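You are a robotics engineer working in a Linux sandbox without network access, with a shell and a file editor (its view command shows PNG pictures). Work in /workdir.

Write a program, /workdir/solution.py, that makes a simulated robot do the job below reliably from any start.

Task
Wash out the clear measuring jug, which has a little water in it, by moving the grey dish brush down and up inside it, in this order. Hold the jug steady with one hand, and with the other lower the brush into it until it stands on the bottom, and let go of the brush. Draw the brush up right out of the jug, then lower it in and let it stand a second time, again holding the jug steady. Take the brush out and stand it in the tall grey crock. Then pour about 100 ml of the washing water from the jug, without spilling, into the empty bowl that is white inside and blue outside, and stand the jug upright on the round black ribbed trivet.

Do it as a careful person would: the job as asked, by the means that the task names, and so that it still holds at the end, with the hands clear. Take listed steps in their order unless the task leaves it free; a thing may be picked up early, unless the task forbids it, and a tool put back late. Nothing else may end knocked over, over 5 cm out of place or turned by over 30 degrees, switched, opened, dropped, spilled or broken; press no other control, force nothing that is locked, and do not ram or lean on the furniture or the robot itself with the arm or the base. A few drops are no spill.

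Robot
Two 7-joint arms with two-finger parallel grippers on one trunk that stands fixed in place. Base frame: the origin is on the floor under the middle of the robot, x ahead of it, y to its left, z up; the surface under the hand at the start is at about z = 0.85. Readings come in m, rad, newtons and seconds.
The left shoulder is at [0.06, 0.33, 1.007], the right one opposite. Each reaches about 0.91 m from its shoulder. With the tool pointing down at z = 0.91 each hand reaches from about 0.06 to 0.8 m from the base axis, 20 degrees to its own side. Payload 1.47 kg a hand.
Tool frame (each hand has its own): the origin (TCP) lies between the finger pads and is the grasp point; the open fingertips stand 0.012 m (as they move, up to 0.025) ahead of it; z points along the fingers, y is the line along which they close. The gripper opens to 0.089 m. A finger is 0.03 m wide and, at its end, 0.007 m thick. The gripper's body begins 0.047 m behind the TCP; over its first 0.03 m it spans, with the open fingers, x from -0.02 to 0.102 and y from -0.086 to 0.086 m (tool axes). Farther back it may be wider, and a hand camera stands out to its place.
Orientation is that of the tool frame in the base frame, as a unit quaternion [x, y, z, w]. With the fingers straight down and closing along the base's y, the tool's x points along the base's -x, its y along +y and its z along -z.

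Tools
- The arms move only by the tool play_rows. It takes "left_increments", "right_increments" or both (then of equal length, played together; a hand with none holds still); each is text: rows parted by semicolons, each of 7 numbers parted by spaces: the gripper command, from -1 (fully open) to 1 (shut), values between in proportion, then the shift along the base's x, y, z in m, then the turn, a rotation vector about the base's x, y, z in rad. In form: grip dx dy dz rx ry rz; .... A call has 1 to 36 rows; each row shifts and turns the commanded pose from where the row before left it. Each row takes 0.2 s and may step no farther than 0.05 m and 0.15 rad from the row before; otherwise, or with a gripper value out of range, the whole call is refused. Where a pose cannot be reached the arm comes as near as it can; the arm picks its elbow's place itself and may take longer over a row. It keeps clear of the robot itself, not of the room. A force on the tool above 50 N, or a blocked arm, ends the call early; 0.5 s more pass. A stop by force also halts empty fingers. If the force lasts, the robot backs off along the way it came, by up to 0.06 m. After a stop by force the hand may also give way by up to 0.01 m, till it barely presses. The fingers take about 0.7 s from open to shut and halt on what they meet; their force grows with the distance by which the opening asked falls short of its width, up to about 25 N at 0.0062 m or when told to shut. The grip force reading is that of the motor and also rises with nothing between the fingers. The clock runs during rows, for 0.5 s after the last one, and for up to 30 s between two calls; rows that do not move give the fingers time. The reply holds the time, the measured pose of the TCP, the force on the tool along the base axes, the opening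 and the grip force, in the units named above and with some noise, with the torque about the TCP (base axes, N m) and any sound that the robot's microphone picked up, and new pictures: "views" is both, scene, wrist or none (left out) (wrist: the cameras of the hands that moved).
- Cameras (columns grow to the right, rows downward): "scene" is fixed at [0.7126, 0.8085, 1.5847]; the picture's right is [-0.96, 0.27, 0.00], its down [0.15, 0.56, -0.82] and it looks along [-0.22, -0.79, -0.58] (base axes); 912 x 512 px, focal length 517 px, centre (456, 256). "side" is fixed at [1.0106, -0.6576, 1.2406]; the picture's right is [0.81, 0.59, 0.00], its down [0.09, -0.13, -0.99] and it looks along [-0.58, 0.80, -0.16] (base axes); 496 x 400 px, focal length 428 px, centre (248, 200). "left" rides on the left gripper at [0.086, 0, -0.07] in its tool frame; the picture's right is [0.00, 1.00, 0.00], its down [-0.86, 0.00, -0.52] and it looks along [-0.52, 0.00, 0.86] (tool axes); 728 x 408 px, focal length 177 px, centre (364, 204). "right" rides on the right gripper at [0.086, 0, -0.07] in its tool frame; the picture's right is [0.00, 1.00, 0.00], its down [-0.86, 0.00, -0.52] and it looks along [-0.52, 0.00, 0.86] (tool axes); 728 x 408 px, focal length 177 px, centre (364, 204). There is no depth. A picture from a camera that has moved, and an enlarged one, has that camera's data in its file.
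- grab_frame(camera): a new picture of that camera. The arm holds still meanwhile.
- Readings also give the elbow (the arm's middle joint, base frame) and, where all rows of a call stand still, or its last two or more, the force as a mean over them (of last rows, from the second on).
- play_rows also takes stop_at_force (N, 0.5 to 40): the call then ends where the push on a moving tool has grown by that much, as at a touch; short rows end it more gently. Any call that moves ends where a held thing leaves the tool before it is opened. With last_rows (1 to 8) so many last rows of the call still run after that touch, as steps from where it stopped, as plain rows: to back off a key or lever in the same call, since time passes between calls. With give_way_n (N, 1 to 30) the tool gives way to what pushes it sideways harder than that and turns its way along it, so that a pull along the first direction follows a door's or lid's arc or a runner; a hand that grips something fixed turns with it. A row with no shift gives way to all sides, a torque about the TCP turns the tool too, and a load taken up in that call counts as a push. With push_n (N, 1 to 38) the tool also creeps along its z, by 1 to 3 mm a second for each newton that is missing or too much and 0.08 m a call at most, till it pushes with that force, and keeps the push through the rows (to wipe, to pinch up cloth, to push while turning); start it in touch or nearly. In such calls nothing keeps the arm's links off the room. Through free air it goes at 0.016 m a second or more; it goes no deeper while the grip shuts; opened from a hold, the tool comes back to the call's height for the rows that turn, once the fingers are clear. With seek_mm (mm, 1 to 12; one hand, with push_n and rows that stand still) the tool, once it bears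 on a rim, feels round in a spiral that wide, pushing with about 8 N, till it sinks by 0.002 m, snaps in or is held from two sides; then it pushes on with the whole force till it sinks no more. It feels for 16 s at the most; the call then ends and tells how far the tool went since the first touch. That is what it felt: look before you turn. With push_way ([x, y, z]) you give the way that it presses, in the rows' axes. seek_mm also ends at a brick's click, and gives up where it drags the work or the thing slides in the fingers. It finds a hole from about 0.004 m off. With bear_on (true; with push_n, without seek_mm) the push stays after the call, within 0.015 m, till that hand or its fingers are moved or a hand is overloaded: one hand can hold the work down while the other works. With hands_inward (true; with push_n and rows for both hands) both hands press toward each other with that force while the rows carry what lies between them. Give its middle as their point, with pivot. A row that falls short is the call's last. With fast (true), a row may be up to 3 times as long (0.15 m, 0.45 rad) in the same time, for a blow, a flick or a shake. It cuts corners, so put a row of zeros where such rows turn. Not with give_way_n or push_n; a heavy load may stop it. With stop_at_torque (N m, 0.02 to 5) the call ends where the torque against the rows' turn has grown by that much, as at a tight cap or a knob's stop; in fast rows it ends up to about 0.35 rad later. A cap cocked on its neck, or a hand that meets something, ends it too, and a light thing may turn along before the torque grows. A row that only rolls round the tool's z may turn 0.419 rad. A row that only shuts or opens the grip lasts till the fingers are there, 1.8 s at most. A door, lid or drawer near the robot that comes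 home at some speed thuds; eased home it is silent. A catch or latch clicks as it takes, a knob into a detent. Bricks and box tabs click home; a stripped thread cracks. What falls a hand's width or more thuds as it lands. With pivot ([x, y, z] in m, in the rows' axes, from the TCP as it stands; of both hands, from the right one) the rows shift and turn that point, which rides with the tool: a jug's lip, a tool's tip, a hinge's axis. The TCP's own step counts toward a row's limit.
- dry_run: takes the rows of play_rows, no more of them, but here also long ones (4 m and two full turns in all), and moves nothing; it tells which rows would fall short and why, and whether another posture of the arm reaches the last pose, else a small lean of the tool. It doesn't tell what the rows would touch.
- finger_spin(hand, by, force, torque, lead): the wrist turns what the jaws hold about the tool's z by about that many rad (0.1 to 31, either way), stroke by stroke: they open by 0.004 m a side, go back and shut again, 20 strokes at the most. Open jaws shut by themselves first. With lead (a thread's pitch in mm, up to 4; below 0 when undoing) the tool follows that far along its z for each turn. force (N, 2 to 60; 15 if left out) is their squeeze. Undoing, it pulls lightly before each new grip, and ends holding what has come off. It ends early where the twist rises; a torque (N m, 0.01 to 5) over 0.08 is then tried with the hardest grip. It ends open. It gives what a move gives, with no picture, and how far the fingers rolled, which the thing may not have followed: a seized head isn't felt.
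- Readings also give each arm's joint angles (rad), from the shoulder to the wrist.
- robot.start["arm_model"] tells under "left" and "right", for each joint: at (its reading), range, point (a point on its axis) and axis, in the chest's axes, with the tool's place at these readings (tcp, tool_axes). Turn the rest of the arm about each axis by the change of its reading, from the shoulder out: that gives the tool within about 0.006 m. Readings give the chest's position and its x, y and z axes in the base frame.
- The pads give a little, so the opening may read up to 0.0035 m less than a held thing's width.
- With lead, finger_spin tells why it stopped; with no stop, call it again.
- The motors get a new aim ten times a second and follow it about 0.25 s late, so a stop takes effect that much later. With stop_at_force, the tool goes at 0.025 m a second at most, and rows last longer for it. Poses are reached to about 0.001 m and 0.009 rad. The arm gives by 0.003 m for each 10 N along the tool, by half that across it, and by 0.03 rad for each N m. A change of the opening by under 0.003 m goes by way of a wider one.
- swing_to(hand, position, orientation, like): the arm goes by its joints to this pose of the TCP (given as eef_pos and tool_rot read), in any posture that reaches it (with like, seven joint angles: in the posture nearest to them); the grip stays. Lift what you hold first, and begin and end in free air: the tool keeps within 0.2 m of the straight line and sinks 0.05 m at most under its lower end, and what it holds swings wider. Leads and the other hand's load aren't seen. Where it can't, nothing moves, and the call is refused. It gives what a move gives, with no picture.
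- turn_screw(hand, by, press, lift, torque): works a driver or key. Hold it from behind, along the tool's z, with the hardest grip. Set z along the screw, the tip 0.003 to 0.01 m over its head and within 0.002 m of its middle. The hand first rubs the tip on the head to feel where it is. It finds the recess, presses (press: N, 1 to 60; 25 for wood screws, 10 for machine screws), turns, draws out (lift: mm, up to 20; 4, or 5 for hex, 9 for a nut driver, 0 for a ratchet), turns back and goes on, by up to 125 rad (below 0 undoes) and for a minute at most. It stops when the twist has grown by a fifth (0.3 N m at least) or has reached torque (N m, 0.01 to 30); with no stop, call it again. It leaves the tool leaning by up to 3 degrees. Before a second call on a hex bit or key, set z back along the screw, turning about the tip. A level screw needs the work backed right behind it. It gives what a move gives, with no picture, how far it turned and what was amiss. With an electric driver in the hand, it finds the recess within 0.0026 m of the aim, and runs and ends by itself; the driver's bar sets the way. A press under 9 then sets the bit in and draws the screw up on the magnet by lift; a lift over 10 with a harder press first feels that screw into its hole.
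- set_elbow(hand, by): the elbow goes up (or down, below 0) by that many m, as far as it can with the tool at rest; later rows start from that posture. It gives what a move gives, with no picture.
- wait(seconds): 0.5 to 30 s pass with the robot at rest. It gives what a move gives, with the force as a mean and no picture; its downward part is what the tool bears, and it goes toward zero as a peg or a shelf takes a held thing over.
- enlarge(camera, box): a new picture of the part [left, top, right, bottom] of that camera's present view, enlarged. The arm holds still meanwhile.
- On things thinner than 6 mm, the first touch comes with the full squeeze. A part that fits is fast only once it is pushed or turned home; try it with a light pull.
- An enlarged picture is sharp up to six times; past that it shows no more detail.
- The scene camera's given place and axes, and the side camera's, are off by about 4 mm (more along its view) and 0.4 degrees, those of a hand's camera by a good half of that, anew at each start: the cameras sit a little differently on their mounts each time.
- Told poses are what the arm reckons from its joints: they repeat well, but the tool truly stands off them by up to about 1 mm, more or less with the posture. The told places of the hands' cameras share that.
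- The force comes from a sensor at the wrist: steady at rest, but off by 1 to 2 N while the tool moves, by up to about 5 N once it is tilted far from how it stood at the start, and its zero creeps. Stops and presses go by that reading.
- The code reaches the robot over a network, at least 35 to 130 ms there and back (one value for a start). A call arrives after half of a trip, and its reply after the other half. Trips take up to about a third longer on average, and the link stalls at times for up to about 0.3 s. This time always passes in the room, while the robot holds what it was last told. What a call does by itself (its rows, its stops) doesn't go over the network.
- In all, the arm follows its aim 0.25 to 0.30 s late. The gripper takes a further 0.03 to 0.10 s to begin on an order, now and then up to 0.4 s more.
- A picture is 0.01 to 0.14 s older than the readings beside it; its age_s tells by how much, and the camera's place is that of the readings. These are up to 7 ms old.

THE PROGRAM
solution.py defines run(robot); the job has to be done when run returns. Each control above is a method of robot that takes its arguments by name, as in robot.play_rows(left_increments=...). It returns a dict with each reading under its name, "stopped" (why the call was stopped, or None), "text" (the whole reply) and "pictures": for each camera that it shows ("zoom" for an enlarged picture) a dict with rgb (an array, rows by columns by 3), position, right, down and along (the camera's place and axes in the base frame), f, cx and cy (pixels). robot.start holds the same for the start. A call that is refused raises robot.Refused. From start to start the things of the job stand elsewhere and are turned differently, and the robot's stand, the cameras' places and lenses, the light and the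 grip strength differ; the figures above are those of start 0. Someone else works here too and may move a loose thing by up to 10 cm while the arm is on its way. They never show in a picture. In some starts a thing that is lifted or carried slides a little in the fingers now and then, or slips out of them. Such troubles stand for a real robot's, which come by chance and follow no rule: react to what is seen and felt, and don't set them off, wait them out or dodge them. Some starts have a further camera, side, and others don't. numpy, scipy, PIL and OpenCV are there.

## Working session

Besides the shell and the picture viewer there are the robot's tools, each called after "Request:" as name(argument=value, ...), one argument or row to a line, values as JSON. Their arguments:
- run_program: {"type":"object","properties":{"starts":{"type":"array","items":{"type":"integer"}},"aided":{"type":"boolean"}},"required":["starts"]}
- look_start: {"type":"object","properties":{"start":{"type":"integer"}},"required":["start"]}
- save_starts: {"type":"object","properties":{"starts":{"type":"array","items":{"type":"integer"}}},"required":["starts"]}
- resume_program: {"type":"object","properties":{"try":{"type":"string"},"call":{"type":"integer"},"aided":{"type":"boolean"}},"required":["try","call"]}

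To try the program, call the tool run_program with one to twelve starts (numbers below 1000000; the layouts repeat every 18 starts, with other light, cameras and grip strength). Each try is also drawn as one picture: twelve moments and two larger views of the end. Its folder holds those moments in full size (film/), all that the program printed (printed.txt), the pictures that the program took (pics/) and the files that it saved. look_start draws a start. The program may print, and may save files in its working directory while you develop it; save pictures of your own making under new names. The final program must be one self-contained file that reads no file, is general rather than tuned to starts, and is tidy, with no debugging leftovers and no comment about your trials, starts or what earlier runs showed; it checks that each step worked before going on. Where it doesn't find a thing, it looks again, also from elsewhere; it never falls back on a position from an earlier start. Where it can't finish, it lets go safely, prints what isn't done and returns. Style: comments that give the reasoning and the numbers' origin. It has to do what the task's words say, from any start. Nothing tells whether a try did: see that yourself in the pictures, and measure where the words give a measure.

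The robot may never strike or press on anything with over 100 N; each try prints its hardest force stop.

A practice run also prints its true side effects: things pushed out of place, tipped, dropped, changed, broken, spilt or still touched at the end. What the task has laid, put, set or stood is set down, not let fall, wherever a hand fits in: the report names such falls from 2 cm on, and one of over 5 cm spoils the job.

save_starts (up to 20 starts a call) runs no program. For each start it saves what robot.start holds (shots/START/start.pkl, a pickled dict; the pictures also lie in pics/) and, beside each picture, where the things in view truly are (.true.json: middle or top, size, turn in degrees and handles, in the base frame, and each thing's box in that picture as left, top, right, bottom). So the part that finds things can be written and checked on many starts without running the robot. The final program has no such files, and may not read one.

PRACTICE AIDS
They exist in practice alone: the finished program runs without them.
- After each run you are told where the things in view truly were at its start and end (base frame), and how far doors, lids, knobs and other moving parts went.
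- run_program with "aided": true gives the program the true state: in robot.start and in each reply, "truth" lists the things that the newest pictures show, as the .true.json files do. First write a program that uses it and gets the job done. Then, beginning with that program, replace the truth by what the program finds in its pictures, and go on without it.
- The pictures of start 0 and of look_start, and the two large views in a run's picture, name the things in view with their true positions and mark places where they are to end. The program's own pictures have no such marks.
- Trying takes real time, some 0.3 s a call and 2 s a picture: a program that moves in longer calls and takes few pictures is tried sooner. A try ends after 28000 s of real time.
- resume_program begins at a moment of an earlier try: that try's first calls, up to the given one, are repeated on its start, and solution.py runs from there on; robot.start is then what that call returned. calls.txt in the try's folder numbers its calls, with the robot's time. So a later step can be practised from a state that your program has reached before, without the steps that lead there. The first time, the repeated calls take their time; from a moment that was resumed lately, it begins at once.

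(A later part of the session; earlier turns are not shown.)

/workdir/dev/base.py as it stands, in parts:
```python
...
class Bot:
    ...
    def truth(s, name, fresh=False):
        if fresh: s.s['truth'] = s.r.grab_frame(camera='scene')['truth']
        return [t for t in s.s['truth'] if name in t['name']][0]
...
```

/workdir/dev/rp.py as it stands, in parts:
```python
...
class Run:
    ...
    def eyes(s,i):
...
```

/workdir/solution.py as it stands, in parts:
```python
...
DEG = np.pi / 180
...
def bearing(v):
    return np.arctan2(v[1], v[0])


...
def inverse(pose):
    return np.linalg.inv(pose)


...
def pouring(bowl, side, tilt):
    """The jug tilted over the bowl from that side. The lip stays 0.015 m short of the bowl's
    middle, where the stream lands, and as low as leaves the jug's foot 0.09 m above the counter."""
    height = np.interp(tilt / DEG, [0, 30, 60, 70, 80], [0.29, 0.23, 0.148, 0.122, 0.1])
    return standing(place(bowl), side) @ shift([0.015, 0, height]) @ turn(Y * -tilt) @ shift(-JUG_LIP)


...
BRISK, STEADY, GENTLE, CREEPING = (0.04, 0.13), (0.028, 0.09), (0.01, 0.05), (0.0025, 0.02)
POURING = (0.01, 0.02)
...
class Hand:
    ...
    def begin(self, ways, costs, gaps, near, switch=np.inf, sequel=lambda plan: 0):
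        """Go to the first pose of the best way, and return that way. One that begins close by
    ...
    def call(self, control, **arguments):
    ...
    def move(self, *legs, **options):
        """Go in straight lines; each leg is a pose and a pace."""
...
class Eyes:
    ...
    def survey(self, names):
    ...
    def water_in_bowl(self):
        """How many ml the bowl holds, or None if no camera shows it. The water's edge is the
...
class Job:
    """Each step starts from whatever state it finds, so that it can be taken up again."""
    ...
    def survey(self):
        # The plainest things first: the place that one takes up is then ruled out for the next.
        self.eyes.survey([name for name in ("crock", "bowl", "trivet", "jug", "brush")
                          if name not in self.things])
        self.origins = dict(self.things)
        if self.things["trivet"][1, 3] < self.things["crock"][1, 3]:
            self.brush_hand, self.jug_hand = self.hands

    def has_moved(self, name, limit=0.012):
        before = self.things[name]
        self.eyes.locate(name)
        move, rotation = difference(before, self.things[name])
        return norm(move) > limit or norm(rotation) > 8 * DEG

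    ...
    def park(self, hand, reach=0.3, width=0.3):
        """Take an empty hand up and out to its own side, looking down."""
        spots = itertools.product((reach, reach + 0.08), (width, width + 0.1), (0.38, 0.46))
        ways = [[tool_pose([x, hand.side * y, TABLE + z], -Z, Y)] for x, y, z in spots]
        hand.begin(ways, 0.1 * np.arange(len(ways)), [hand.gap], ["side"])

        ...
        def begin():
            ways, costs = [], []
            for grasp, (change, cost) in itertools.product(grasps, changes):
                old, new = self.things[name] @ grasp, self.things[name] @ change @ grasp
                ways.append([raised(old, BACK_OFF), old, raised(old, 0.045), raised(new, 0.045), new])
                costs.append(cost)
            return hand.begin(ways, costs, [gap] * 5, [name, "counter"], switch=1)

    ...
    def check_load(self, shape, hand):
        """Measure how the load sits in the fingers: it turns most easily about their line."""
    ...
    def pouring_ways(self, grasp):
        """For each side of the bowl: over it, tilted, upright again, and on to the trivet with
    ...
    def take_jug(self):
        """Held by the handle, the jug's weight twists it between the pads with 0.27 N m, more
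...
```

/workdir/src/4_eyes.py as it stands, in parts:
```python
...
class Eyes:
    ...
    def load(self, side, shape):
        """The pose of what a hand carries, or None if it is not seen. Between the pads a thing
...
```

```bash
cd /workdir; for f in mk.sh log.py rp.py v2.py p1.py lib.py fake.py; do echo "#### $f"; cat dev/$f; done; ls runs/008_start3 runs/008_start3/pics | head -60
```

```text
#### mk.sh
#!/bin/sh
cd /workdir; cat src/[0-9]*.py dev/log.py > solution.py
#### log.py


# ---- dev wrapper: records every vision call and every robot call
import pickle, time, traceback
_run = run; REC = []; LOGF = open('log.txt', 'w'); _depth = [0]
class Proxy:
    def __init__(s, r): s.r = r; s.start = r.start; s.Refused = r.Refused; s.pics = []; s.o = r.start; s.truth = {t['name']: t for t in r.start.get('truth', [])[::-1]}
    def __getattr__(s, k):
        def f(**kw):
            where = '>'.join(x.name for x in traceback.extract_stack()[-9:-1] if x.name not in ('call', 'play', 'g', 'run', '<lambda>', '<listcomp>', 'main', '<module>', '_run', '_run_code', '_run_module_as_main', 'begin', 'approach'))
            if k == 'swing_to': print('   swing', np.round(s.o[kw['hand'] + '_joint angles'], 2).tolist(), np.round(kw['like'], 2).tolist(), file=LOGF)
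            o = getattr(s.r, k)(**kw)
            if 'left_joint angles' in o: s.o = o
            if k == 'swing_to': print('   off', np.round(np.array(o[kw['hand'] + '_joint angles']) - kw['like'], 2).tolist(), file=LOGF)
            if k in ('grab_frame', 'enlarge'):
                p = dict(list(o['pictures'].values())[0]); p['rgb'] = cv2.imencode('.png', p['rgb'], [cv2.IMWRITE_PNG_COMPRESSION, 1])[1]; s.pics.append((kw['camera'], p))
                s.truth.update({t['name']: t for t in o.get('truth', [])[::-1]})
            else:
                print(o['clock'], k, where, 'gaps', o['left_finger_gap'], o['right_finger_gap'], 'F', o['left_wrist_force'], o['right_wrist_force'], o['stopped'] or '', o.get('heard') or '', file=LOGF, flush=True)
            return o
        return f
def _wrap(name):
    fn = getattr(Eyes, name)
    def g(s, *a):
        if _depth[0]: return fn(s, *a)
        _depth[0] = 1; s.robot.pics = []; H = s.hands['left']; t = time.process_time()
        r = dict(name=name, args=[x.__name__ if callable(x) else vars(x) if isinstance(x, Guess) else x for x in a], things=dict(s.things), mounts=dict(s.mounts), state={k: v for k, v in vars(s).items() if isinstance(v, (bool, int, float, np.ndarray))},
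                 readings={k: v for k, v in H.readings.items() if k not in ('pictures', 'text')}, loads={k: (h.load, h.hold) for k, h in s.hands.items()}, where=[x.name for x in traceback.extract_stack()[-6:-1]], out='trouble')
        try: r['out'] = fn(s, *a); return r['out']
        finally:
            _depth[0] = 0; r.update(pics=s.robot.pics, truth=list(s.robot.truth.values()), after=dict(s.things), cpu=time.process_time() - t); REC.append(r)
            print('   look', len(REC) - 1, name, r['args'][:1], [c for c, _ in r['pics']], '%.1fs' % r['cpu'], r['out'] if np.ndim(r['out']) == 0 else 'pose', file=LOGF, flush=True)
    setattr(Eyes, name, g)
for _n in ('survey', 'locate', 'load', 'standing_brush', 'water_in_bowl'): _wrap(_n)
def run(robot):
    t = time.time()
    try: _run(Proxy(robot))
    finally:
        pickle.dump(dict(plain={k: {**p, 'rgb': p['rgb']} for k, p in robot.start['pictures'].items()}, rec=REC), open('rec.pkl', 'wb')); print('real %.0f s, cpu %.0f s' % (time.time() - t, time.process_time()))
#### rp.py
# replay recorded looks: rp.py RUN [indices to draw] ; without indices prints errors for all
from lib import *
import lib
def crop(v,items,c,r,size=420):
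    sc=size/(2*r/v.pixel_size(c)); o=v.pixels(c); M=np.array([[sc,0,size/2-sc*o[0]],[0,sc,size/2-sc*o[1]]])
    im=cv2.warpAffine((v.rgb[:,:,::-1]*(0.7+0.3*v.open[...,None])).astype('u1'),M,(size,size),flags=cv2.INTER_CUBIC)
    for shape,pose,col in items:
        for q in v.pixels(carry(pose,v.outline(shape,pose)[:,:3])): cv2.circle(im,tuple(np.clip(np.round(M@np.r_[q,1]),-9999,9999).astype(int).tolist()),1,col,-1)
    return im
class Run:
    def __init__(s,name):
        s.dir=glob.glob(f'/workdir/runs/*{name}')[-1]; s.D=pickle.load(open(s.dir+'/rec.pkl','rb')); s.rec=s.D['rec']; s.cal=pickle.load(open(s.dir+'/cal.pkl','rb')) if glob.glob(s.dir+'/cal.pkl') else {}
    def eyes(s,i):
        r=s.rec[i]; d=dict(r['readings'],pictures=s.D['plain']); e=eyes_of(d); e.things.update(r['things']); e.mounts=dict(r['mounts']); vars(e).update(r['state']); vars(e).update(s.cal.get(i,{})); e.mounts=dict(e.mounts); e.V=[]; e.last=None
        for k,(l,h) in r['loads'].items(): e.hands[k].load,e.hands[k].hold=l,h
        pics=[(c,{**p,'rgb':cv2.imdecode(p['rgb'],1)}) for c,p in r['pics']]; used=[]
        def cu(camera,target,radius):
            k=[j for j,(c,p) in enumerate(pics) if c==camera]; k=[j for j in k if j not in used] or k
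            if k: used.append(k[0]); v=e.view(camera,pics[k[0]][1],target); e.V.append(v)
            else: v=e.view(camera,e.plain[camera],target); v.open[:]=0
            return v
        e.close_up=cu; return e,r
    def call(s,i):
        r=s.rec[i]
        if r['name']=='check': r['name']='load'; r['args']=['right' if 'brush' in r['args'][0] else 'left',r['args'][0]]
        if r['name']=='water_in_bowl' and '008' in s.dir: r['things']['bowl']=true_poses(s.rec[0]['truth'])['bowl']
        e,r=s.eyes(i); t0=time.time(); a=[vars(lib)[x] if isinstance(x,str) and x.endswith('outline') else Guess(x['pose'],x['doubt'],x['pivot']) if isinstance(x,dict) else x for x in r['args']]
        try: out=getattr(e,r['name'])(*a)
        except Trouble as t: out=None; print('TROUBLE',t)
        n={'locate':a[0] if a else 0,'survey':'jug','standing_brush':'brush','water_in_bowl':'bowl'}.get(r['name']) or [k for k in LOOKS if k in str(r['args'][1])][0]
        r['dt']=time.time()-t0; s.cal[i+1]=dict(mounts=dict(e.mounts),covariance=e.covariance)
        pose=out if np.ndim(out)==2 else e.things.get(n); return e,r,n,pose,out
def err(r,n,pose):
    t=[t for t in r['truth'] if n in t['name']]
    if not t or pose is None: return ''
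    t=t[0]; c={'jug':[.0145,0,.0725],'brush':[0,0,.0195],'crock':[0,0,.08],'bowl':[0,0,.034],'trivet':[0,0,.018]}[n]
    o=str(np.round((carry(pose,np.array([c]))[0]-t.get('centre',t.get('top')))*1000).astype(int))
    if n in('jug','brush'): o+=' yaw %.0f/%.0f tilt %.1f/%s'%(bearing(pose[:3,0])/DEG,t['yaw'],np.arccos(min(1,pose[2,2]))/DEG,t.get('tilt'))
    return o
if __name__=='__main__':
    R=Run(sys.argv[1]); I=[int(x) for x in sys.argv[2:]]; ims=[]; import os
    for i in I or range(len(R.rec)):
        e,r,n,pose,out=R.call(i)
        print(i,r['name'][:6],n,'%.1fs'%r['dt'],'%.2f x%.0f %d/%d'%(e.last[0],e.last[1],len(e.last[2]),len(e.V)) if isinstance(e.last,tuple) else e.last,'' if np.ndim(out)==2 or r['name']=='locate' else out,err(r,n,pose),'| before '+err(r,n,r['things'].get(n)) if r['name'] not in('locate','water_in_bowl') else '',flush=True)
        if I: ims+=[crop(v,[] if os.environ.get('RAW') else [(LOOKS[n].shape,pose,(0,0,255))],carry(pose,LOOKS[n].shape(Z)[:,:3]).mean(0),float(os.environ.get('R',.15))) for v in e.V]
    if not I: pickle.dump(R.cal,open(R.dir+'/cal.pkl','wb'))
    if ims:
        ims+=[ims[0]*0]*(-len(ims)%3); cv2.imwrite('../view/z.png',np.vstack([np.hstack(ims[k:k+3]) for k in range(0,len(ims),3)]))
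#### v2.py
from lib import *
for s in range(int(sys.argv[1]),int(sys.argv[2])):
    d=load_start(s); T=true_poses(d['truth']); e=eyes_of(d); t=time.time(); line=''
    V=[e.view(c,p,np.r_[WORKSPACE.mean(0),TABLE]) for c,p in e.plain.items()]
    for n in('crock','bowl','trivet','jug','brush'):
        p=e.search(n,V,WORKSPACE,5)
        if p is None: line+=f' {n}: NONE'; continue
        e.things[n]=p; f=max([a for a,q in e.all if norm(place(q)-place(T[n]))>.1]+[0])
        dp,dr=difference(T[n],p); bad=norm(dp)>.015 or (n in('jug','brush') and norm(dr)>8*DEG)
        line+=f' {n}: {e.last[0]:.2f}/{f:.2f} {len(e.last[2])} {norm(dp)*1000:.0f}'+(f' {dr[2]/DEG:.0f}' if n in('jug','brush') else '')+' BAD'*int(bad)
    print(s,line,'%.1f'%(time.time()-t),flush=True)
#### p1.py
# offline check of the planning: fake robot, true places.  p1.py A B [jitter]
import lib, traceback
from lib import *
from fake import Fake
class FakeEyes(Eyes):
    def survey(s,names):
        for n in names: s.things[n]=s.robot.T[n]
    def seen(s,tag,shape,pose):
        target=carry(pose,shape(Z)[:,:3]).mean(0); v=[s.view(c,p,target).sight(shape,pose) for c,p in s.plain.items()]
        f=[x.name for x in traceback.extract_stack() if x.name not in('seen','locate','has_moved','approach','load','check_load','standing_brush','find_brush','close_in_on_jug')][-1]
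        if max(v)<float(os.environ.get('SEE',0.45)): LOG.append(f'<{tag}@{f[:7]} '+','.join('%d'%(x*10) for x in v)+'>')
    def locate(s,n): s.seen(n,LOOKS[n].shape,s.things[n])
    def load(s,side,shape): h=s.hands[side]; s.seen('load',shape,h.pose@h.hold); return h.pose@h.hold
    def standing_brush(s,h): s.seen('in'+h,brush_outline if h=='jug' else tail_outline,s.things['brush']); return s.things['brush']
    def water_in_bowl(s): s.seen('water',bowl_outline,s.things['bowl']); return 100
lib.Eyes=FakeEyes
def td(s,depth): s.move((raised(s.pose,-depth+(0.02 if s.load=='brush' else 0.012)),CREEPING)); return True
Hand.touch_down=td
import os, collections
WHY=os.environ.get('WHY')
def why(s,ways,costs,gaps,near,switch=99,**kw):
    loads=[s.load if k<=switch else None if s.load else near[0] for k in range(len(gaps))]
    C=collections.Counter()
    for wi,w in enumerate(ways):
        hold=s.hold if s.load or switch>50 else inverse(w[switch])@s.things[near[0]]
        path=[(0,w[0])]+[(k,p) for k in range(1,len(w)) for p in between(w[k-1],w[k],.03,.12)]; bad=None
        for k,p in path:
            if s.tool_spare(p,gaps[k],loads[k],hold,near)<=0:
                b=np.c_[tool_balls(p,gaps[k],loads[k],hold)]; tch=np.r_[IS_FINGER,np.ones(len(b)-len(IS_FINGER),bool)]
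                g={n:(np.where(tch,9,v-b[:,3]) if n in near else v-b[:,3]-.012) for n,v in s.clearances(b[:,:3],loads[k],near).items()}
                n=min(g,key=lambda n:g[n].min()); bad=(k,n,int(g[n].argmin())); break
        if not bad:
            q,u=s.arm.solve(s.guesses(60),w[0]); q=q[u]; bad='ok' if len(q) else 'noik'
            for k,p in path:
                if not len(q): break
                ch=s.arm.step(q,p)[0]; r,e=s.arm.step(q+ch,p); q=q+ch+r
                ok=np.array([s.arm_spare(q,loads[k],hold)>0,s.arm.slack(q)>.04,e<.03,norm(ch)<.6])
                if not ok.all(0).any():
                    j=int(ok[:,0].argmin()); bad=(k,['arm','slack','err','sing'][j])
                    if j==0:
                        g={n:(v-LINK_BALLS[5:,4]-.022) for n,v in s.clearances(s.arm.link_balls(q[0])[0][5:],loads[k],()).items()}; n=min(g,key=lambda n:g[n].min()); bad+=(n,int(g[n].argmin())+5) if g[n].min()<0 else('self',)
                    if j==1: bad+=(int(np.minimum(q[0]-s.arm.low,s.arm.high-q[0]).argmin())+1,)
                q=q[ok.all(0)]
        C[(wi//18,bad) if len(ways)>200 else bad]+=1
    if len(ways)>200:
        for g in range(len(ways)//18): print(g,[(k[1],v) for k,v in C.most_common() if k[0]==g][:7])
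    else: print(C.most_common(24))
bg=Hand.begin; pl=Hand.plans; LOG=[]; ALL=[]
def plans(s,*a,**k): r=pl(s,*a,**k); ALL.extend(r); return r
def begin(s,ways,*a,**k):
    t=time.process_time(); f=[x.name for x in traceback.extract_stack() if x.name not in('begin','<lambda>','approach','close_in_on_jug')][-1]; LOG.append(f[:8]+':'); ALL.clear(); t0=s.robot.t
    try: w=bg(s,ways,*a,**k)
    except Trouble:
        if WHY: why(s,ways,*a,**k)
        raise
    if WHY==f: why(s,ways,*a,**k)
    i=[k for k,x in enumerate(ways) if np.allclose(x,w)][0]; c=[p.cost for p in ALL if len(p.way)>=len(w) and np.allclose(p.way[-len(w):],w)][-1]
    LOG[-1]+=f"{i//18 if f=='take_jug' else i//24 if 'bring' in f else i}/{c:.1f}"+(f"({time.process_time()-t:.0f}s)" if time.process_time()-t>2.5 else '')+(f"[{s.robot.t-t0:.0f}]" if s.robot.t-t0>8 else '')
    if c<2 and f not in('steady_jug','take_jug','rearrange') and '[' not in LOG[-1]: LOG.pop()
    return w
Hand.begin=begin; Hand.plans=plans
jit=float(sys.argv[3]) if len(sys.argv)>3 else 0
for n in range(int(sys.argv[1]),int(sys.argv[2])):
    d=load_start(n%36); f=Fake(vars(lib),d); T=true_poses(d['truth']); rng=np.random.default_rng(n); LOG.clear(); t=time.process_time()
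    for k in('crock','bowl','trivet'): T[k]=standing(place(T[k]))
    def foot(k,p): return np.c_[carry(p,LOAD_BALLS['brush'][:,:3]*[1,1,0]),LOAD_BALLS['brush'][:,3]] if k=='brush' else np.array([[*carry(p,X[None]*o)[0],r] for o,r,h in COLUMNS[k]])
    if jit:
      for k in T:
        for _ in range(50):
            p=shift(heading(np.array(rng.uniform(0,7)))*rng.uniform(0,jit))@T[k]@turn(Z*rng.uniform(-4,4)*(k in('jug','brush'))); a=foot(k,p)
            if a[:,0].min()>0.2 and all((distances(a[:,:3],foot(m,T[m])[:,:3])-a[:,3:]-foot(m,T[m])[:,3]).min()>0.035 for m in T if m!=k): T[k]=p; break
    f.T=T; f.closed=lambda h: .0245 if h=='right' else .008 if f.gap[h]<.01 or abs(f.gap[h]-.04)<.003 else .022
    try: run(f); r='ok'
    except Trouble as e: r='FAIL '+str(e)
    print(n,'yaw %.0f %.0f'%(bearing(T['jug'][:3,0])/DEG,bearing(T['brush'][:3,0])/DEG),r,'t=%.0f cpu=%.0f'%(f.t,time.process_time()-t),*LOG,flush=True)
#### lib.py
import sys,time,glob; sys.path.insert(0,'/workdir/dev')
from fake import load_start
from vis import tile
for f in sorted(glob.glob('/workdir/src/[0-9]*.py'))+['/workdir/dev/aid.py']: exec(compile(open(f).read(),f,'exec'))
class Stub:
    def __init__(s,d): s.start=d
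def eyes_of(d):
    things={}; H=[Hand(None,h,d,things) for h in('left','right')]; H[0].other,H[1].other=H[::-1]
    return Eyes(Stub(d),H,things)
def draw(v,items,scale=1):
    im=cv2.resize((v.rgb[:,:,::-1]*(0.6+0.4*v.open[...,None])).astype('u1'),None,fx=scale,fy=scale,interpolation=cv2.INTER_CUBIC)
    for shape,pose,col in items:
        for q in v.pixels(carry(pose,v.outline(shape,pose)[:,:3])): cv2.circle(im,tuple(np.clip((q+.5)*scale,-9999,9999).astype(int).tolist()),1,col,-1)
    return im
#### fake.py
# kinematic stand-in for the robot, for checking plans offline
import pickle, numpy as np
from scipy.spatial.transform import Rotation
class Fake:
    class Refused(Exception): pass
    def __init__(s, ns, start):
        s.ns = ns; s.start = start; s.arms = {h: ns['Arm'](start['arm_model'][h], np.array(start['chest position'])) for h in ('left', 'right')}
        s.q = {h: np.array(start[h + '_joint angles']) for h in s.arms}; s.gap = {h: 0.089 for h in s.arms}; s.t = 0; s.calls = 0
        s.closed = lambda h: 0.022 if h == 'left' else 0.0245
    def reply(s):
        s.calls += 1
        o = dict(stopped=None, text='', clock=s.t)
        for h, a in s.arms.items():
            T = a.links(s.q[h])[1]
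            o.update({h + '_eef_pos': T[:3, 3].tolist(), h + '_tool_rot': Rotation.from_matrix(T[:3, :3]).as_quat().tolist(), h + '_joint angles': s.q[h].tolist(), h + '_finger_gap': s.gap[h], h + '_finger_force': 20, h + '_wrist_force': [0, 0, 0], h + '_mean force': [0, 0, 0], h + '_wrist_torque': [0, 0, 0]})
        return o
    def play_rows(s, **kw):
        for h, a in s.arms.items():
            if h + '_increments' not in kw: continue
            T = a.links(s.q[h])[1]; rows = kw[h + '_increments'].split(';'); assert len(rows) <= 36
            for r in rows:
                r = np.array(r.split(), float); assert np.linalg.norm(r[1:4]) <= 0.05 and np.linalg.norm(r[4:]) <= 0.15 and abs(r[0]) <= 1
                p = T[:3, 3] + r[1:4]; T = s.ns['turn'](r[4:]) @ T; T[:3, 3] = p
                for i in range(3): s.q[h] = np.clip(s.q[h] + a.step(s.q[h], T)[0], a.low - 0.02, a.high)
                s.gap[h] = (1 - r[0]) / 2 * 0.089 if r[0] < 0.99 else s.closed(h); s.t += 0.2
        s.t += 0.6
        return s.reply()
    def swing_to(s, hand, position, orientation, like):
        s.t += 0.8 + np.abs(np.array(like) - s.q[hand]).max() * 1.3; s.q[hand] = np.array(like); return s.reply()
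    def wait(s, seconds): s.t += seconds + 0.6; return s.reply()
    def grab_frame(s, camera): return dict(pictures={camera: {}}, truth=s.start.get('truth'))
    def enlarge(s, camera, box): return dict(pictures={'zoom': {}})
def load_start(n):
    import json, glob
    d = pickle.load(open(f'/workdir/shots/{n}/start.pkl', 'rb')); T = {}
    for f in glob.glob(f'/workdir/shots/{n}/pics/*.true.json'):
        for t in json.load(open(f))['things']: T[t['name']] = t
    d['truth'] = list(T.values()); return d
if __name__ == '__main__':
    import sys, os
    ns = {}; exec(open('/workdir/solution.py').read(), ns); os.chdir('/tmp')
    for n in sys.argv[1:]:
        f = Fake(ns, load_start(int(n))); ns['run'](f); print('time', f.t, f.calls)
runs/008_start3:
cal.pkl
calls.txt
film
film.png
log.txt
pics
printed.txt
rec.pkl
solution.py

runs/008_start3/pics:
000_left.json
000_left.png
000_right.json
000_right.png
000_scene.json
000_scene.png
000_side.json
000_side.png
001_scene.json
001_scene.png
002_left.json
002_left.png
003_right.json
003_right.png
004_zoom.json
004_zoom.png
006_zoom.json
006_zoom.png
007_zoom.json
007_zoom.png
012_zoom.json
012_zoom.png
013_zoom.json
013_zoom.png
014_zoom.json
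014_zoom.png
025_zoom.json
025_zoom.png
026_zoom.json
026_zoom.png
027_zoom.json
027_zoom.png
032_zoom.json
032_zoom.png
033_zoom.json
033_zoom.png
034_zoom.json
034_zoom.png
039_zoom.json
039_zoom.png
043_zoom.json
043_zoom.png
044_zoom.json
044_zoom.png
050_zoom.json
050_zoom.png
051_right.json
051_right.png
```

```bash
cd /workdir/dev; export OMP_NUM_THREADS=1; (python3 rp.py 008_start3 > /tmp/a3.txt 2>&1 &) ; python3 rp.py 008_start16 > /tmp/a16.txt 2>&1; sleep 12; cat /tmp/a3.txt; echo; cat /tmp/a16.txt; cat ../runs/008_start3/printed.txt
```

```text
0 survey jug 8.3s 0.33 x13 3/3 None [-3 -1  0] yaw 89/89 tilt 0.0/0 | before 
1 locate brush 1.4s 0.42 x2 3/3  [-3  2 -1] yaw -77/-77 tilt 0.0/0 
2 locate brush 1.4s 0.44 x4 3/3  [ 0  1 -1] yaw -77/-77 tilt 0.0/0 
3 locate brush 1.4s 0.43 x1 3/3  [-1  1 -1] yaw -73/-73 tilt 0.0/0 
4 locate brush 1.4s 0.41 x1 3/3  [-1  2 -1] yaw -73/-73 tilt 0.0/0 
5 locate jug 0.6s 0.50 x0 1/1  [ 0 -1  0] yaw 89/89 tilt 0.0/0 
6 locate jug 0.6s 0.43 x1 2/2  [0 0 0] yaw 89/89 tilt 0.0/0 
7 load brush 1.6s 0.53 x1 2/2  [0 0 1] yaw -15/-16 tilt 91.8/93 | before [0 1 0] yaw -14/-16 tilt 93.2/93
8 standi brush 3.2s 0.45 x1 3/3  [0 1 2] yaw 165/165 tilt 58.8/59 | before [ 1 -2 -9] yaw 165/165 tilt 60.0/59
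9 standi brush 3.1s 0.45 x2 3/3  [0 1 2] yaw 165/165 tilt 59.1/59 | before [-3 -1 -9] yaw 167/165 tilt 59.5/59
10 load brush 1.6s 0.42 x2 2/2  [ 1  2 -2] yaw -43/-43 tilt 96.0/97 | before [  5   5 -12] yaw -32/-43 tilt 93.3/97
11 standi brush 2.5s 0.36 x1 2/2  [0 1 1] yaw 151/151 tilt 64.7/65 | before [ -4   0 -10] yaw 151/151 tilt 60.4/65
12 locate crock 0.3s 0.50 x1 2/2  [ 1 -3  0] 
13 standi brush 2.6s 0.37 x1 2/2  [0 1 0] yaw 150/151 tilt 63.6/65 | before [ -1   4 -10] yaw 150/151 tilt 61.8/65
14 locate crock 0.2s 0.50 x0 1/1  [0 2 0] 
15 load brush 1.5s 0.37 x1 2/2  [  3  -2 -10] yaw -133/-116 tilt 95.4/98 | before [12  0 -9] yaw -87/-116 tilt 93.1/98
16 locate crock 0.2s 0.52 x0 1/1  [-1 -2  0] 
17 standi brush 1.3s 0.44 x2 2/2  [ 3  4 -6] yaw 98/100 tilt 69.1/69 | before [  9   6 -10] yaw 90/100 tilt 62.6/69
18 locate jug 0.8s 0.44 x5 3/3  [0 0 0] yaw 88/89 tilt 0.0/0 
19 locate jug 0.8s 0.48 x2 3/3  [ 0 -1  0] yaw 88/89 tilt 0.0/0 
20 locate jug 0.7s 0.47 x1 2/3  [ 0 -1  0] yaw 72/72 tilt 0.0/0 
21 locate jug 0.8s 0.44 x1 3/3  [ 0 -1  0] yaw 72/72 tilt 0.0/0 
22 locate jug 0.8s 0.43 x2 3/3  [0 0 0] yaw 72/72 tilt 0.0/0 
23 locate bowl 0.2s 0.78 x3 3/3  [ 0 -2  0] 
24 load jug 2.1s 0.43 x2 2/2  [-1 -4 -1] yaw 98/97 tilt 1.0/1 | before [ 0 -4  0] yaw 100/97 tilt 0.4/1
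25 locate bowl 0.2s 0.82 x1 3/3  [ 1 -1  0] 
26 load jug 2.1s 0.30 x2 2/2  [ 0 -3  4] yaw 100/98 tilt 64.6/60 | before [-3 -7  4] yaw 98/98 tilt 59.7/60
27 water_ bowl 0.2s 0.04465324760242632 34.03150004548795 [0 0 0] 
28 water_ bowl 0.2s 0.04838073250669869 80.96829516184218 [0 0 0] 
29 water_ bowl 0.2s 0.049847062128894726 90.59464383261745 [0 0 0] 
30 water_ bowl 0.2s 0.044664591739052226 121.93272546202016 [0 0 0] 
31 load jug 2.3s 0.39 x4 2/2  [ 0 -2 -1] yaw 96/96 tilt 2.4/2 | before [-1  1 10] yaw 98/96 tilt 0.4/2
32 locate trivet 0.2s 0.59 x4 3/3  [0 0 0] 

0 survey jug 9.7s 0.39 x16 3/3 None [-4 -1  0] yaw 1/2 tilt 0.0/0 | before 
1 locate brush 1.4s 0.56 x3 2/3  [ 0 -1 -1] yaw 78/78 tilt 0.0/0 
2 locate brush 1.4s 0.56 x2 2/3  [ 1 -1 -1] yaw 78/78 tilt 0.0/0 
3 locate jug 1.2s 0.46 x0 2/2  [-2 -1  0] yaw 1/2 tilt 0.0/0 
4 locate jug 0.7s 0.44 x2 2/2  [-1  0  0] yaw 2/2 tilt 0.0/0 
5 load brush 1.7s 0.50 x1 2/2  [0 1 4] yaw -155/-153 tilt 83.9/84 | before [14  7  8] yaw 28/-153 tilt 93.5/84
6 standi brush 3.1s 0.50 x2 3/3  [0 1 4] yaw 176/177 tilt 62.5/62 | before [ 5  0 -2] yaw 176/177 tilt 65.6/62
7 standi brush 3.2s 0.50 x2 3/3  [0 0 4] yaw 176/177 tilt 62.5/62 | before [ 2 -4 -2] yaw 177/177 tilt 62.4/62
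8 load brush 1.6s 0.51 x3 1/2  [-4 -2 -7] yaw -20/24 tilt 91.3/95 | before [ 2  1 -1] yaw 16/24 tilt 93.3/95
9 standi brush 2.8s 0.50 x6 3/3  [-1  1  2] yaw 154/153 tilt 68.4/69 | before [-5 -3 -2] yaw 161/153 tilt 65.6/69
10 locate crock 0.4s 0.51 x10 3/3  [0 1 0] 
11 standi brush 3.0s 0.48 x4 3/3  [-1  1  1] yaw 154/153 tilt 68.2/69 | before [ 0 -2  1] yaw 153/153 tilt 68.8/69
12 locate crock 0.3s 0.48 x6 2/2  [0 0 0] 
13 load brush 1.5s 0.48 x1 1/2  [-3 -2 -2] yaw -86/-4 tilt 90.8/93 | before [ 3 -1 -1] yaw -14/-4 tilt 93.3/93
14 locate crock 0.3s 0.49 x4 2/2  [0 1 0] 
15 standi brush 0.6s 0.59 x1 1/1  [-14   9   2] yaw 174/165 tilt 81.8/63 | before [-4  1  5] yaw 166/165 tilt 62.9/63
16 locate jug 1.2s 0.46 x1 2/2  [0 0 0] yaw 0/1 tilt 0.0/0 
17 locate jug 1.5s 0.42 x1 3/3  [0 0 0] yaw 1/1 tilt 0.0/0 
18 locate bowl 0.3s 0.76 x1 3/3  [ 0 -2  0] 
19 load jug 2.2s 0.44 x3 2/2  [-1  0 -2] yaw 100/100 tilt 0.8/1 | before [-2 -2  3] yaw 100/100 tilt 0.2/1
20 locate bowl 0.2s 0.81 x0 2/2  [ 1 -2  0] 
21 load jug 2.1s 0.36 x7 2/2  [-1 -2  1] yaw 100/100 tilt 59.9/59 | before [-2 -3  1] yaw 100/100 tilt 59.9/59
22 water_ bowl 0.1s 0.03861694325457562 50.68399184130742 [0 0 0] 
23 water_ bowl 0.1s 0.038433955149217075 85.67836152179163 [0 0 0] 
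24 water_ bowl 0.1s 0.047195930480957014 96.91217930884183 [0 0 0] 
25 load jug 2.2s 0.34 x3 2/2  [-2 -1 -2] yaw 100/100 tilt 0.8/1 | before [-4 -1  1] yaw 100/100 tilt 0.3/1
26 locate trivet 0.3s 0.65 x11 3/3  [-1 -1  0] 
Trying to stand the brush in the jug: the brush slipped out of the right hand.
Trying to pour 100 ml into the bowl: the jug slipped out of the left hand.
Done; the bowl holds about 121 ml.
real 1077 s, cpu 35 s
```

```bash
cd /workdir/dev; export OMP_NUM_THREADS=1; RAW=1 R=0.09 python3 rp.py 008_start3 28 29 30; python3 - <<'E'
import pickle
D=pickle.load(open('/workdir/runs/008_start3/rec.pkl','rb'))
for i in (26,27,28,29,30,31):
    print(i,[ (t['name'],{k:v for k,v in t.items() if k not in('name','box','size','handles','centre')}) for t in D['rec'][i]['truth'] if 'jug' in t['name'] or 'bowl' in t['name']])
E
tail -32 ../runs/008_start3/log.txt
```

```text
28 water_ bowl 0.2s 0.04838073250669869 80.96829516184218 [0 0 0] 
29 water_ bowl 0.2s 0.049847062128894726 90.59464383261745 [0 0 0] 
30 water_ bowl 0.2s 0.044664591739052226 121.93272546202016 [0 0 0] 
26 [('cereal bowl', {'yaw': 23.0, 'tilt': 0, 'foot_top_z': [0.85, 0.918]}), ('measuring jug', {'yaw': 98.0, 'tilt': 60, 'foot_top_z': [0.92, 1.142]}), ('wooden bowl', {'yaw': -90.0, 'tilt': 0, 'foot_top_z': [0.85, 0.913]})]
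27 [('cereal bowl', {'yaw': 23.0, 'tilt': 0, 'foot_top_z': [0.85, 0.918]}), ('measuring jug', {'yaw': 89.0, 'tilt': 77, 'foot_top_z': [0.917, 1.123]}), ('wooden bowl', {'yaw': -90.0, 'tilt': 0, 'foot_top_z': [0.85, 0.913]})]
28 [('cereal bowl', {'yaw': 23.0, 'tilt': 0, 'foot_top_z': [0.85, 0.918]}), ('measuring jug', {'yaw': 82.0, 'tilt': 83, 'foot_top_z': [0.931, 1.124]}), ('wooden bowl', {'yaw': -90.0, 'tilt': 0, 'foot_top_z': [0.85, 0.913]})]
29 [('cereal bowl', {'yaw': 23.0, 'tilt': 0, 'foot_top_z': [0.85, 0.918]}), ('measuring jug', {'yaw': 78.0, 'tilt': 85, 'foot_top_z': [0.935, 1.125]}), ('wooden bowl', {'yaw': -90.0, 'tilt': 0, 'foot_top_z': [0.85, 0.913]})]
30 [('cereal bowl', {'yaw': 23.0, 'tilt': 0, 'foot_top_z': [0.85, 0.918]}), ('measuring jug', {'yaw': 69.0, 'tilt': 86, 'foot_top_z': [0.938, 1.125]}), ('wooden bowl', {'yaw': -90.0, 'tilt': 0, 'foot_top_z': [0.85, 0.913]})]
31 [('cereal bowl', {'yaw': 23.0, 'tilt': 0, 'foot_top_z': [0.85, 0.918]}), ('measuring jug', {'yaw': 96.0, 'tilt': 2, 'foot_top_z': [0.981, 1.133]}), ('wooden bowl', {'yaw': -90.0, 'tilt': 0, 'foot_top_z': [0.85, 0.913]})]
165.8 play_rows pour>take_jug>close_in_on_jug>set_gap gaps 0.04 0.0575 F [0.1, 0.2, -0.1] [0.2, -0.1, 0.2]  
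168.1 play_rows pour>take_jug>close_in_on_jug>move gaps 0.04 0.0575 F [0.1, 0.1, -0.2] [0.0, 0.0, 0.2]  
169.6 play_rows pour>take_jug>take>grip>set_gap gaps 0.0084 0.0575 F [0.6, 0.0, 0.1] [0.1, 0.2, 0.3]  
171.3 play_rows pour>take_jug>move gaps 0.0084 0.0575 F [0.3, -0.2, -2.7] [0.1, 0.1, -0.1]  
175.3 play_rows pour>begin>move gaps 0.0084 0.0575 F [0.8, -0.4, -2.9] [-0.1, 0.0, 0.1]  
   look 23 locate ['bowl'] ['scene', 'left', 'right'] 0.3s None
   look 24 check ['jug_outline'] ['scene', 'left'] 0.5s pose
180.3 play_rows _run_code>pour>move gaps 0.0084 0.0575 F [0.4, -0.3, -2.5] [0.2, 0.4, 0.2]  
   look 25 locate ['bowl'] ['scene', 'left', 'right'] 0.4s None
   look 26 check ['drained_jug_outline'] ['scene', 'left'] 0.4s pose
185.2 play_rows _run_code>pour>move gaps 0.0084 0.0575 F [1.0, -0.4, -2.4] [0.0, 0.1, -0.2]  
188.3 wait _run_module_as_main>_run_code>pour gaps 0.0084 0.0575 F [0.9, -0.3, -2.1] [0.3, 0.0, 0.0]  
   look 27 water_in_bowl [] ['scene', 'left', 'right'] 0.3s 33.39396247553528
190.8 play_rows _run_code>pour>move gaps 0.0084 0.0575 F [0.5, -0.2, -1.4] [0.1, 0.5, 0.3]  
193.9 wait _run_module_as_main>_run_code>pour gaps 0.0084 0.0575 F [0.6, -0.2, -1.6] [0.1, 0.4, 0.3]  
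   look 28 water_in_bowl [] ['scene', 'left', 'right'] 0.3s 79.93230726428837
195.6 play_rows _run_code>pour>move gaps 0.0084 0.0575 F [0.3, -0.1, -1.2] [0.0, 0.1, 0.3]  
198.7 wait _run_module_as_main>_run_code>pour gaps 0.0084 0.0575 F [0.4, 0.1, -1.2] [0.0, -0.1, 0.2]  
   look 29 water_in_bowl [] ['scene', 'left', 'right'] 0.3s 87.89758650058556
200.4 play_rows _run_code>pour>move gaps 0.0084 0.0575 F [0.3, -0.2, -1.8] [0.2, -0.2, 0.2]  
203.6 wait _run_module_as_main>_run_code>pour gaps 0.0084 0.0575 F [0.0, -0.4, -1.3] [0.1, -0.1, 0.3]  
   look 30 water_in_bowl [] ['scene', 'left', 'right'] 0.3s 121.02421018049334
208.4 play_rows _run_code>pour>move gaps 0.0084 0.0575 F [0.2, -0.1, -1.9] [0.0, -0.1, 0.3]  
   look 31 check ['drained_jug_outline'] ['scene', 'left'] 0.5s pose
214.1 play_rows put_jug_away>approach>begin>begin>move gaps 0.0084 0.0575 F [0.1, -0.1, -1.5] [0.2, -0.1, 0.0]  
   look 32 locate ['trivet'] ['scene', 'left', 'right'] 0.4s None
216.8 play_rows _run_code>put_jug_away>move gaps 0.0084 0.0575 F [0.4, 0.1, -1.8] [0.2, 0.0, 0.0]  
219.1 play_rows put_jug_away>touch_down>move gaps 0.0084 0.0575 F [0.0, 0.3, -0.3] [0.2, 0.1, 0.2] stopped in row 8 (left hand): the force on the tool changed by as much as was asked; the commanded pose now lies on the row's line, as far along as the tool got 
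220.5 play_rows put_jug_away>free_jug>let_go>set_gap gaps 0.0396 0.0575 F [0.1, 0.4, -0.3] [0.3, 0.0, 0.2]  
222.6 play_rows put_jug_away>free_jug>back_off>move gaps 0.0396 0.0575 F [0.4, 0.4, -0.5] [0.0, 0.2, 0.1]  
224.4 swing_to put_jug_away>park>begin>travel gaps 0.0396 0.0575 F [-0.1, 0.5, -0.6] [0.1, 0.1, 0.1]  
226.9 swing_to put_jug_away>park>begin>travel gaps 0.0396 0.0575 F [0.8, -0.5, -0.1] [0.1, 0.1, -0.1]  
```

View /workdir/view/z.png

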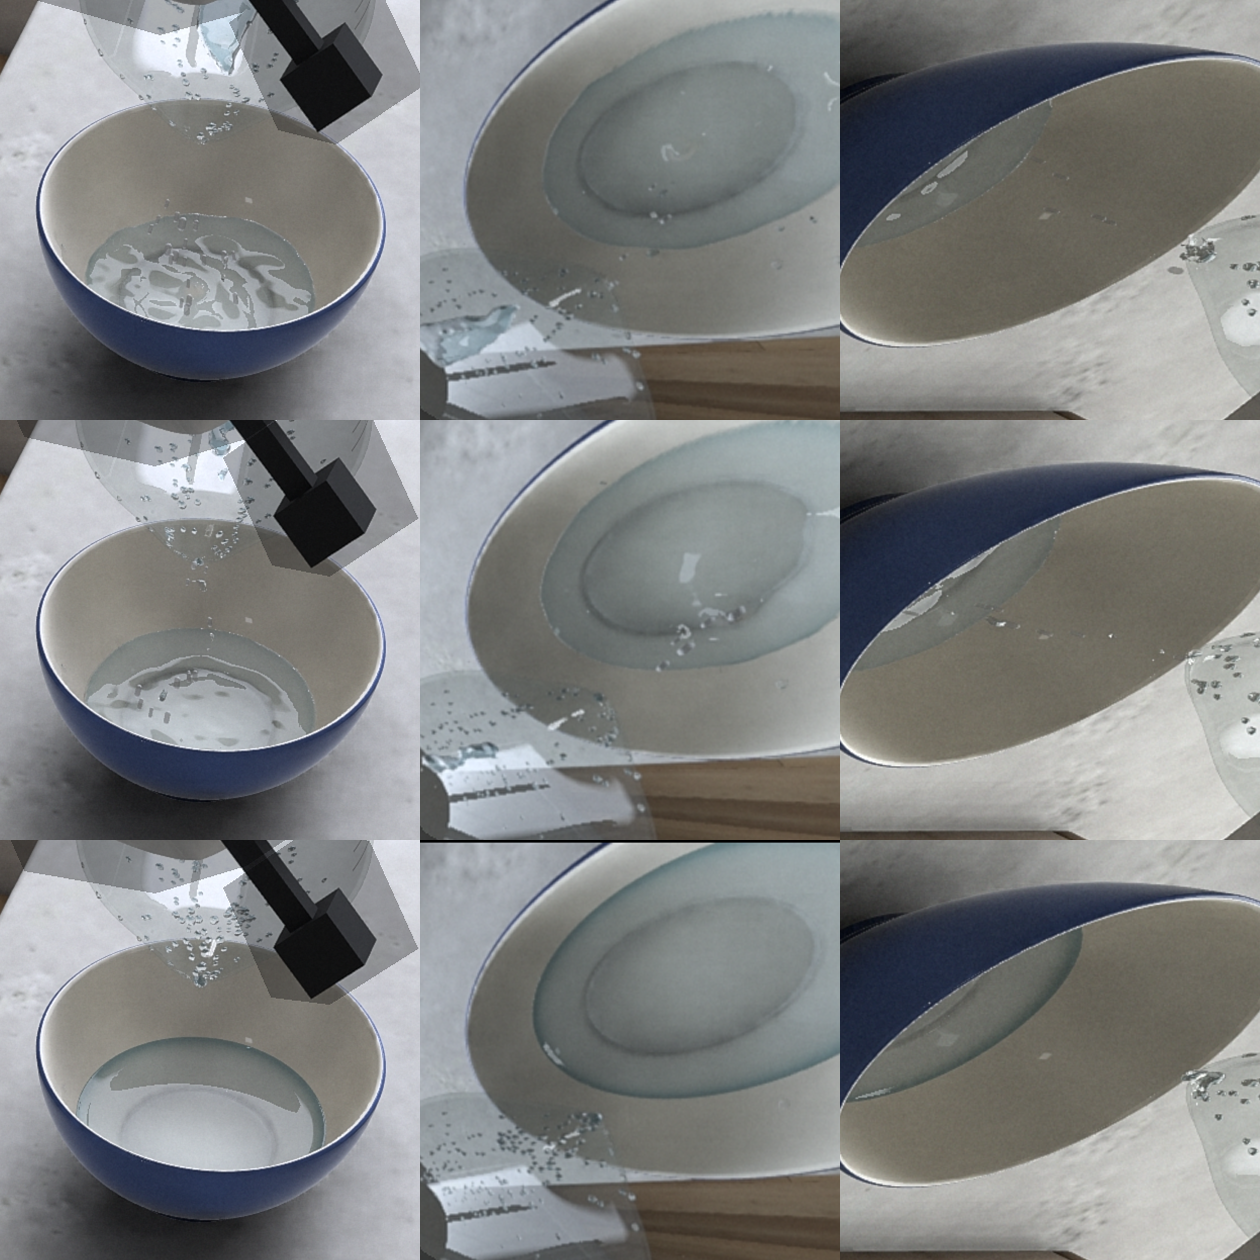

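```bash
cd /workdir; export OMP_NUM_THREADS=1; python3 - <<'E'
import pickle
for n in (16,34): 
    d=pickle.load(open(f'shots/{n}/start.pkl','rb')); print(n,d['left_eef_pos'])
E
cat > dev/e5.py <<'E'


def run(robot):
    job = Job(robot); job.survey(); hand = job.jug_hand
    A = abs(robot.start['left_eef_pos'][0] - X16) < 1e-4
    job.park(job.brush_hand); job.take_jug()
    def weigh(tag):
        print(tag, 't', hand.readings['clock'], 'F', hand.readings.get(hand.name + '_mean force'), hand.readings.get(hand.name + '_wrist_torque'), hand.readings.get('heard'), end=' ')
    if A:
        ways = job.pouring_ways(inverse(hand.hold))
        hand.begin(ways, [0] * len(ways), [hand.gap] * 10, ["bowl", "trivet", "counter"])
        job.has_moved('bowl'); job.check_load(jug_outline, hand)
        side = bearing(job.things["jug"][:3, 0])
        tilted = lambda a: pouring(job.things["bowl"], side, a * DEG) @ inverse(hand.hold)
        hand.move((tilted(30), STEADY), (tilted(60), STEADY))
        hand.call('wait', seconds=2); weigh('before'); print()
        hand.move((tilted(81), POURING))
        for s in (1.5, 3, 6, 10):
            hand.call('wait', seconds=s); weigh('81'); print('%.1f' % (job.eyes.water_in_bowl() or -1), [t['tilt'] for t in robot.truth.values() if 'jug' in t['name']])
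        hand.move((tilted(60), STEADY))
        print('%.1f' % (job.eyes.water_in_bowl() or -1))
        for s in (1, 3):
            hand.call('wait', seconds=s); weigh('60'); print('%.1f' % (job.eyes.water_in_bowl() or -1))
        hand.move((tilted(30), STEADY), (tilted(0), STEADY))
    spot = job.origins['jug']
    ways = [[pouring(spot, side, t * DEG) @ inverse(hand.hold) for t in (0, 30, 60, 80, 100)] for side in np.arange(0, 360, 15) * DEG]
    way = hand.begin(ways, [0] * len(ways), [hand.gap] * 5, ["trivet", "counter"])
    hand.move(*((p, STEADY) for p in way[1:3]))
    hand.call('wait', seconds=2); weigh('dump'); print()
    hand.move(*((p, GENTLE) for p in way[3:]))
    hand.call('wait', seconds=5)
    hand.move((way[2], STEADY))
    hand.call('wait', seconds=2); weigh('empty'); print()
E
X=$(python3 -c "
import pickle;print(pickle.load(open('shots/16/start.pkl','rb'))['left_eef_pos'][0])")
(cat src/[0-9]*.py; echo "X16=$X"; cat dev/e5.py dev/log.py) > solution.py; python3 -m py_compile solution.py
```

```text
16 [0.3284, 0.2125, 1.2369]
34 [0.3167, 0.2298, 1.2698]
```

Request:
run_program(
  starts=[16,34],
  aided=true,
)

```text
start 16: the program crashed; ended at 76 s after 45 calls; force stops 0; side effects: measuring jug is still touched; picture: runs/009_start16/film.png
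truly, at the start (base frame, m): measuring jug middle [0.585, 0.048, 0.922], turned 2.0 degrees; dish brush middle [0.36, -0.095, 0.87], turned 78.0 degrees; utensil crock middle [0.561, -0.12, 0.93], turned -148.0 degrees; cereal bowl middle [0.327, 0.3, 0.884], turned -128.0 degrees; trivet top [0.743, 0.298, 0.868], turned -16.0 degrees
truly, at the end (base frame, m): measuring jug middle [0.272, 0.375, 1.06], turned 124.0 degrees; dish brush middle [0.36, -0.095, 0.87], turned 78.0 degrees; utensil crock middle [0.561, -0.12, 0.93], turned -148.0 degrees; cereal bowl middle [0.327, 0.3, 0.884], turned -128.0 degrees; trivet top [0.743, 0.298, 0.868], turned -16.0 degrees
before t 37.4 F [-2.07, -1.57, -2.31] [-0.19, -0.08, -0.33] None 
81 t 43.9 F [-1.87, -2.4, -1.31] [-0.54, -0.04, -0.38] None -1.0 [71]
81 t 47.6 F [-1.87, -2.47, -1.25] [-0.46, -0.02, -0.35] None -1.0 [71]
81 t 54.4 F [-1.73, -2.53, -1.34] [-0.45, -0.03, -0.28] None -1.0 [71]
81 t 65.1 F [-1.82, -2.7, -1.36] [-0.47, -0.03, -0.35] None 20.9 [71]
20.7
60 t 68.9 F [-1.57, -2.1, -2.29] [-0.14, -0.05, -0.3] None 20.8
60 t 73.0 F [-1.63, -2.13, -2.34] [-0.16, -0.05, -0.28] None 20.7
real 364 s, cpu 18 s
Traceback (most recent call last):
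  File "solution.py", line 1815, in run
    try: _run(Proxy(robot))
         ~~~~^^^^^^^^^^^^^^
  File "solution.py", line 1772, in run
    way = hand.begin(ways, [0] * len(ways), [hand.gap] * 5, ["trivet", "counter"])
  File "solution.py", line 577, in begin
    raise NoWay(f"the {self.name} hand cannot get to the {near[0]}")
<run_path>.NoWay: the left hand cannot get to the trivet

start 34: the program crashed; ended at 26 s after 15 calls; force stops 0; side effects: measuring jug is still touched; picture: runs/009_start34/film.png
truly, at the start (base frame, m): measuring jug middle [0.585, 0.048, 0.922], turned 2.0 degrees; dish brush middle [0.36, -0.095, 0.87], turned 78.0 degrees; utensil crock middle [0.561, -0.12, 0.93], turned -148.0 degrees; cereal bowl middle [0.327, 0.3, 0.884], turned -128.0 degrees; trivet top [0.743, 0.298, 0.868], turned -16.0 degrees
truly, at the end (base frame, m): measuring jug middle [0.587, 0.049, 1.024], turned 2.0 degrees; dish brush middle [0.36, -0.095, 0.87], turned 78.0 degrees; utensil crock middle [0.561, -0.12, 0.93], turned -148.0 degrees; cereal bowl middle [0.327, 0.3, 0.884], turned -128.0 degrees; trivet top [0.743, 0.298, 0.868], turned -16.0 degrees; wooden bowl middle [0.78, -0.05, 0.882], turned -90.0 degrees; trivet middle [0.743, 0.298, 0.859], turned -16.0 degrees; cereal tin lid middle [0.995, 0.2, 0.989], turned -84.0 degrees; cereal tin middle [0.995, 0.2, 0.92], turned -84.0 degrees
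real 71 s, cpu 14 s
Traceback (most recent call last):
  File "solution.py", line 1815, in run
    try: _run(Proxy(robot))
         ~~~~^^^^^^^^^^^^^^
  File "solution.py", line 1772, in run
    way = hand.begin(ways, [0] * len(ways), [hand.gap] * 5, ["trivet", "counter"])
  File "solution.py", line 577, in begin
    raise NoWay(f"the {self.name} hand cannot get to the {near[0]}")
<run_path>.NoWay: the left hand cannot get to the trivet
```

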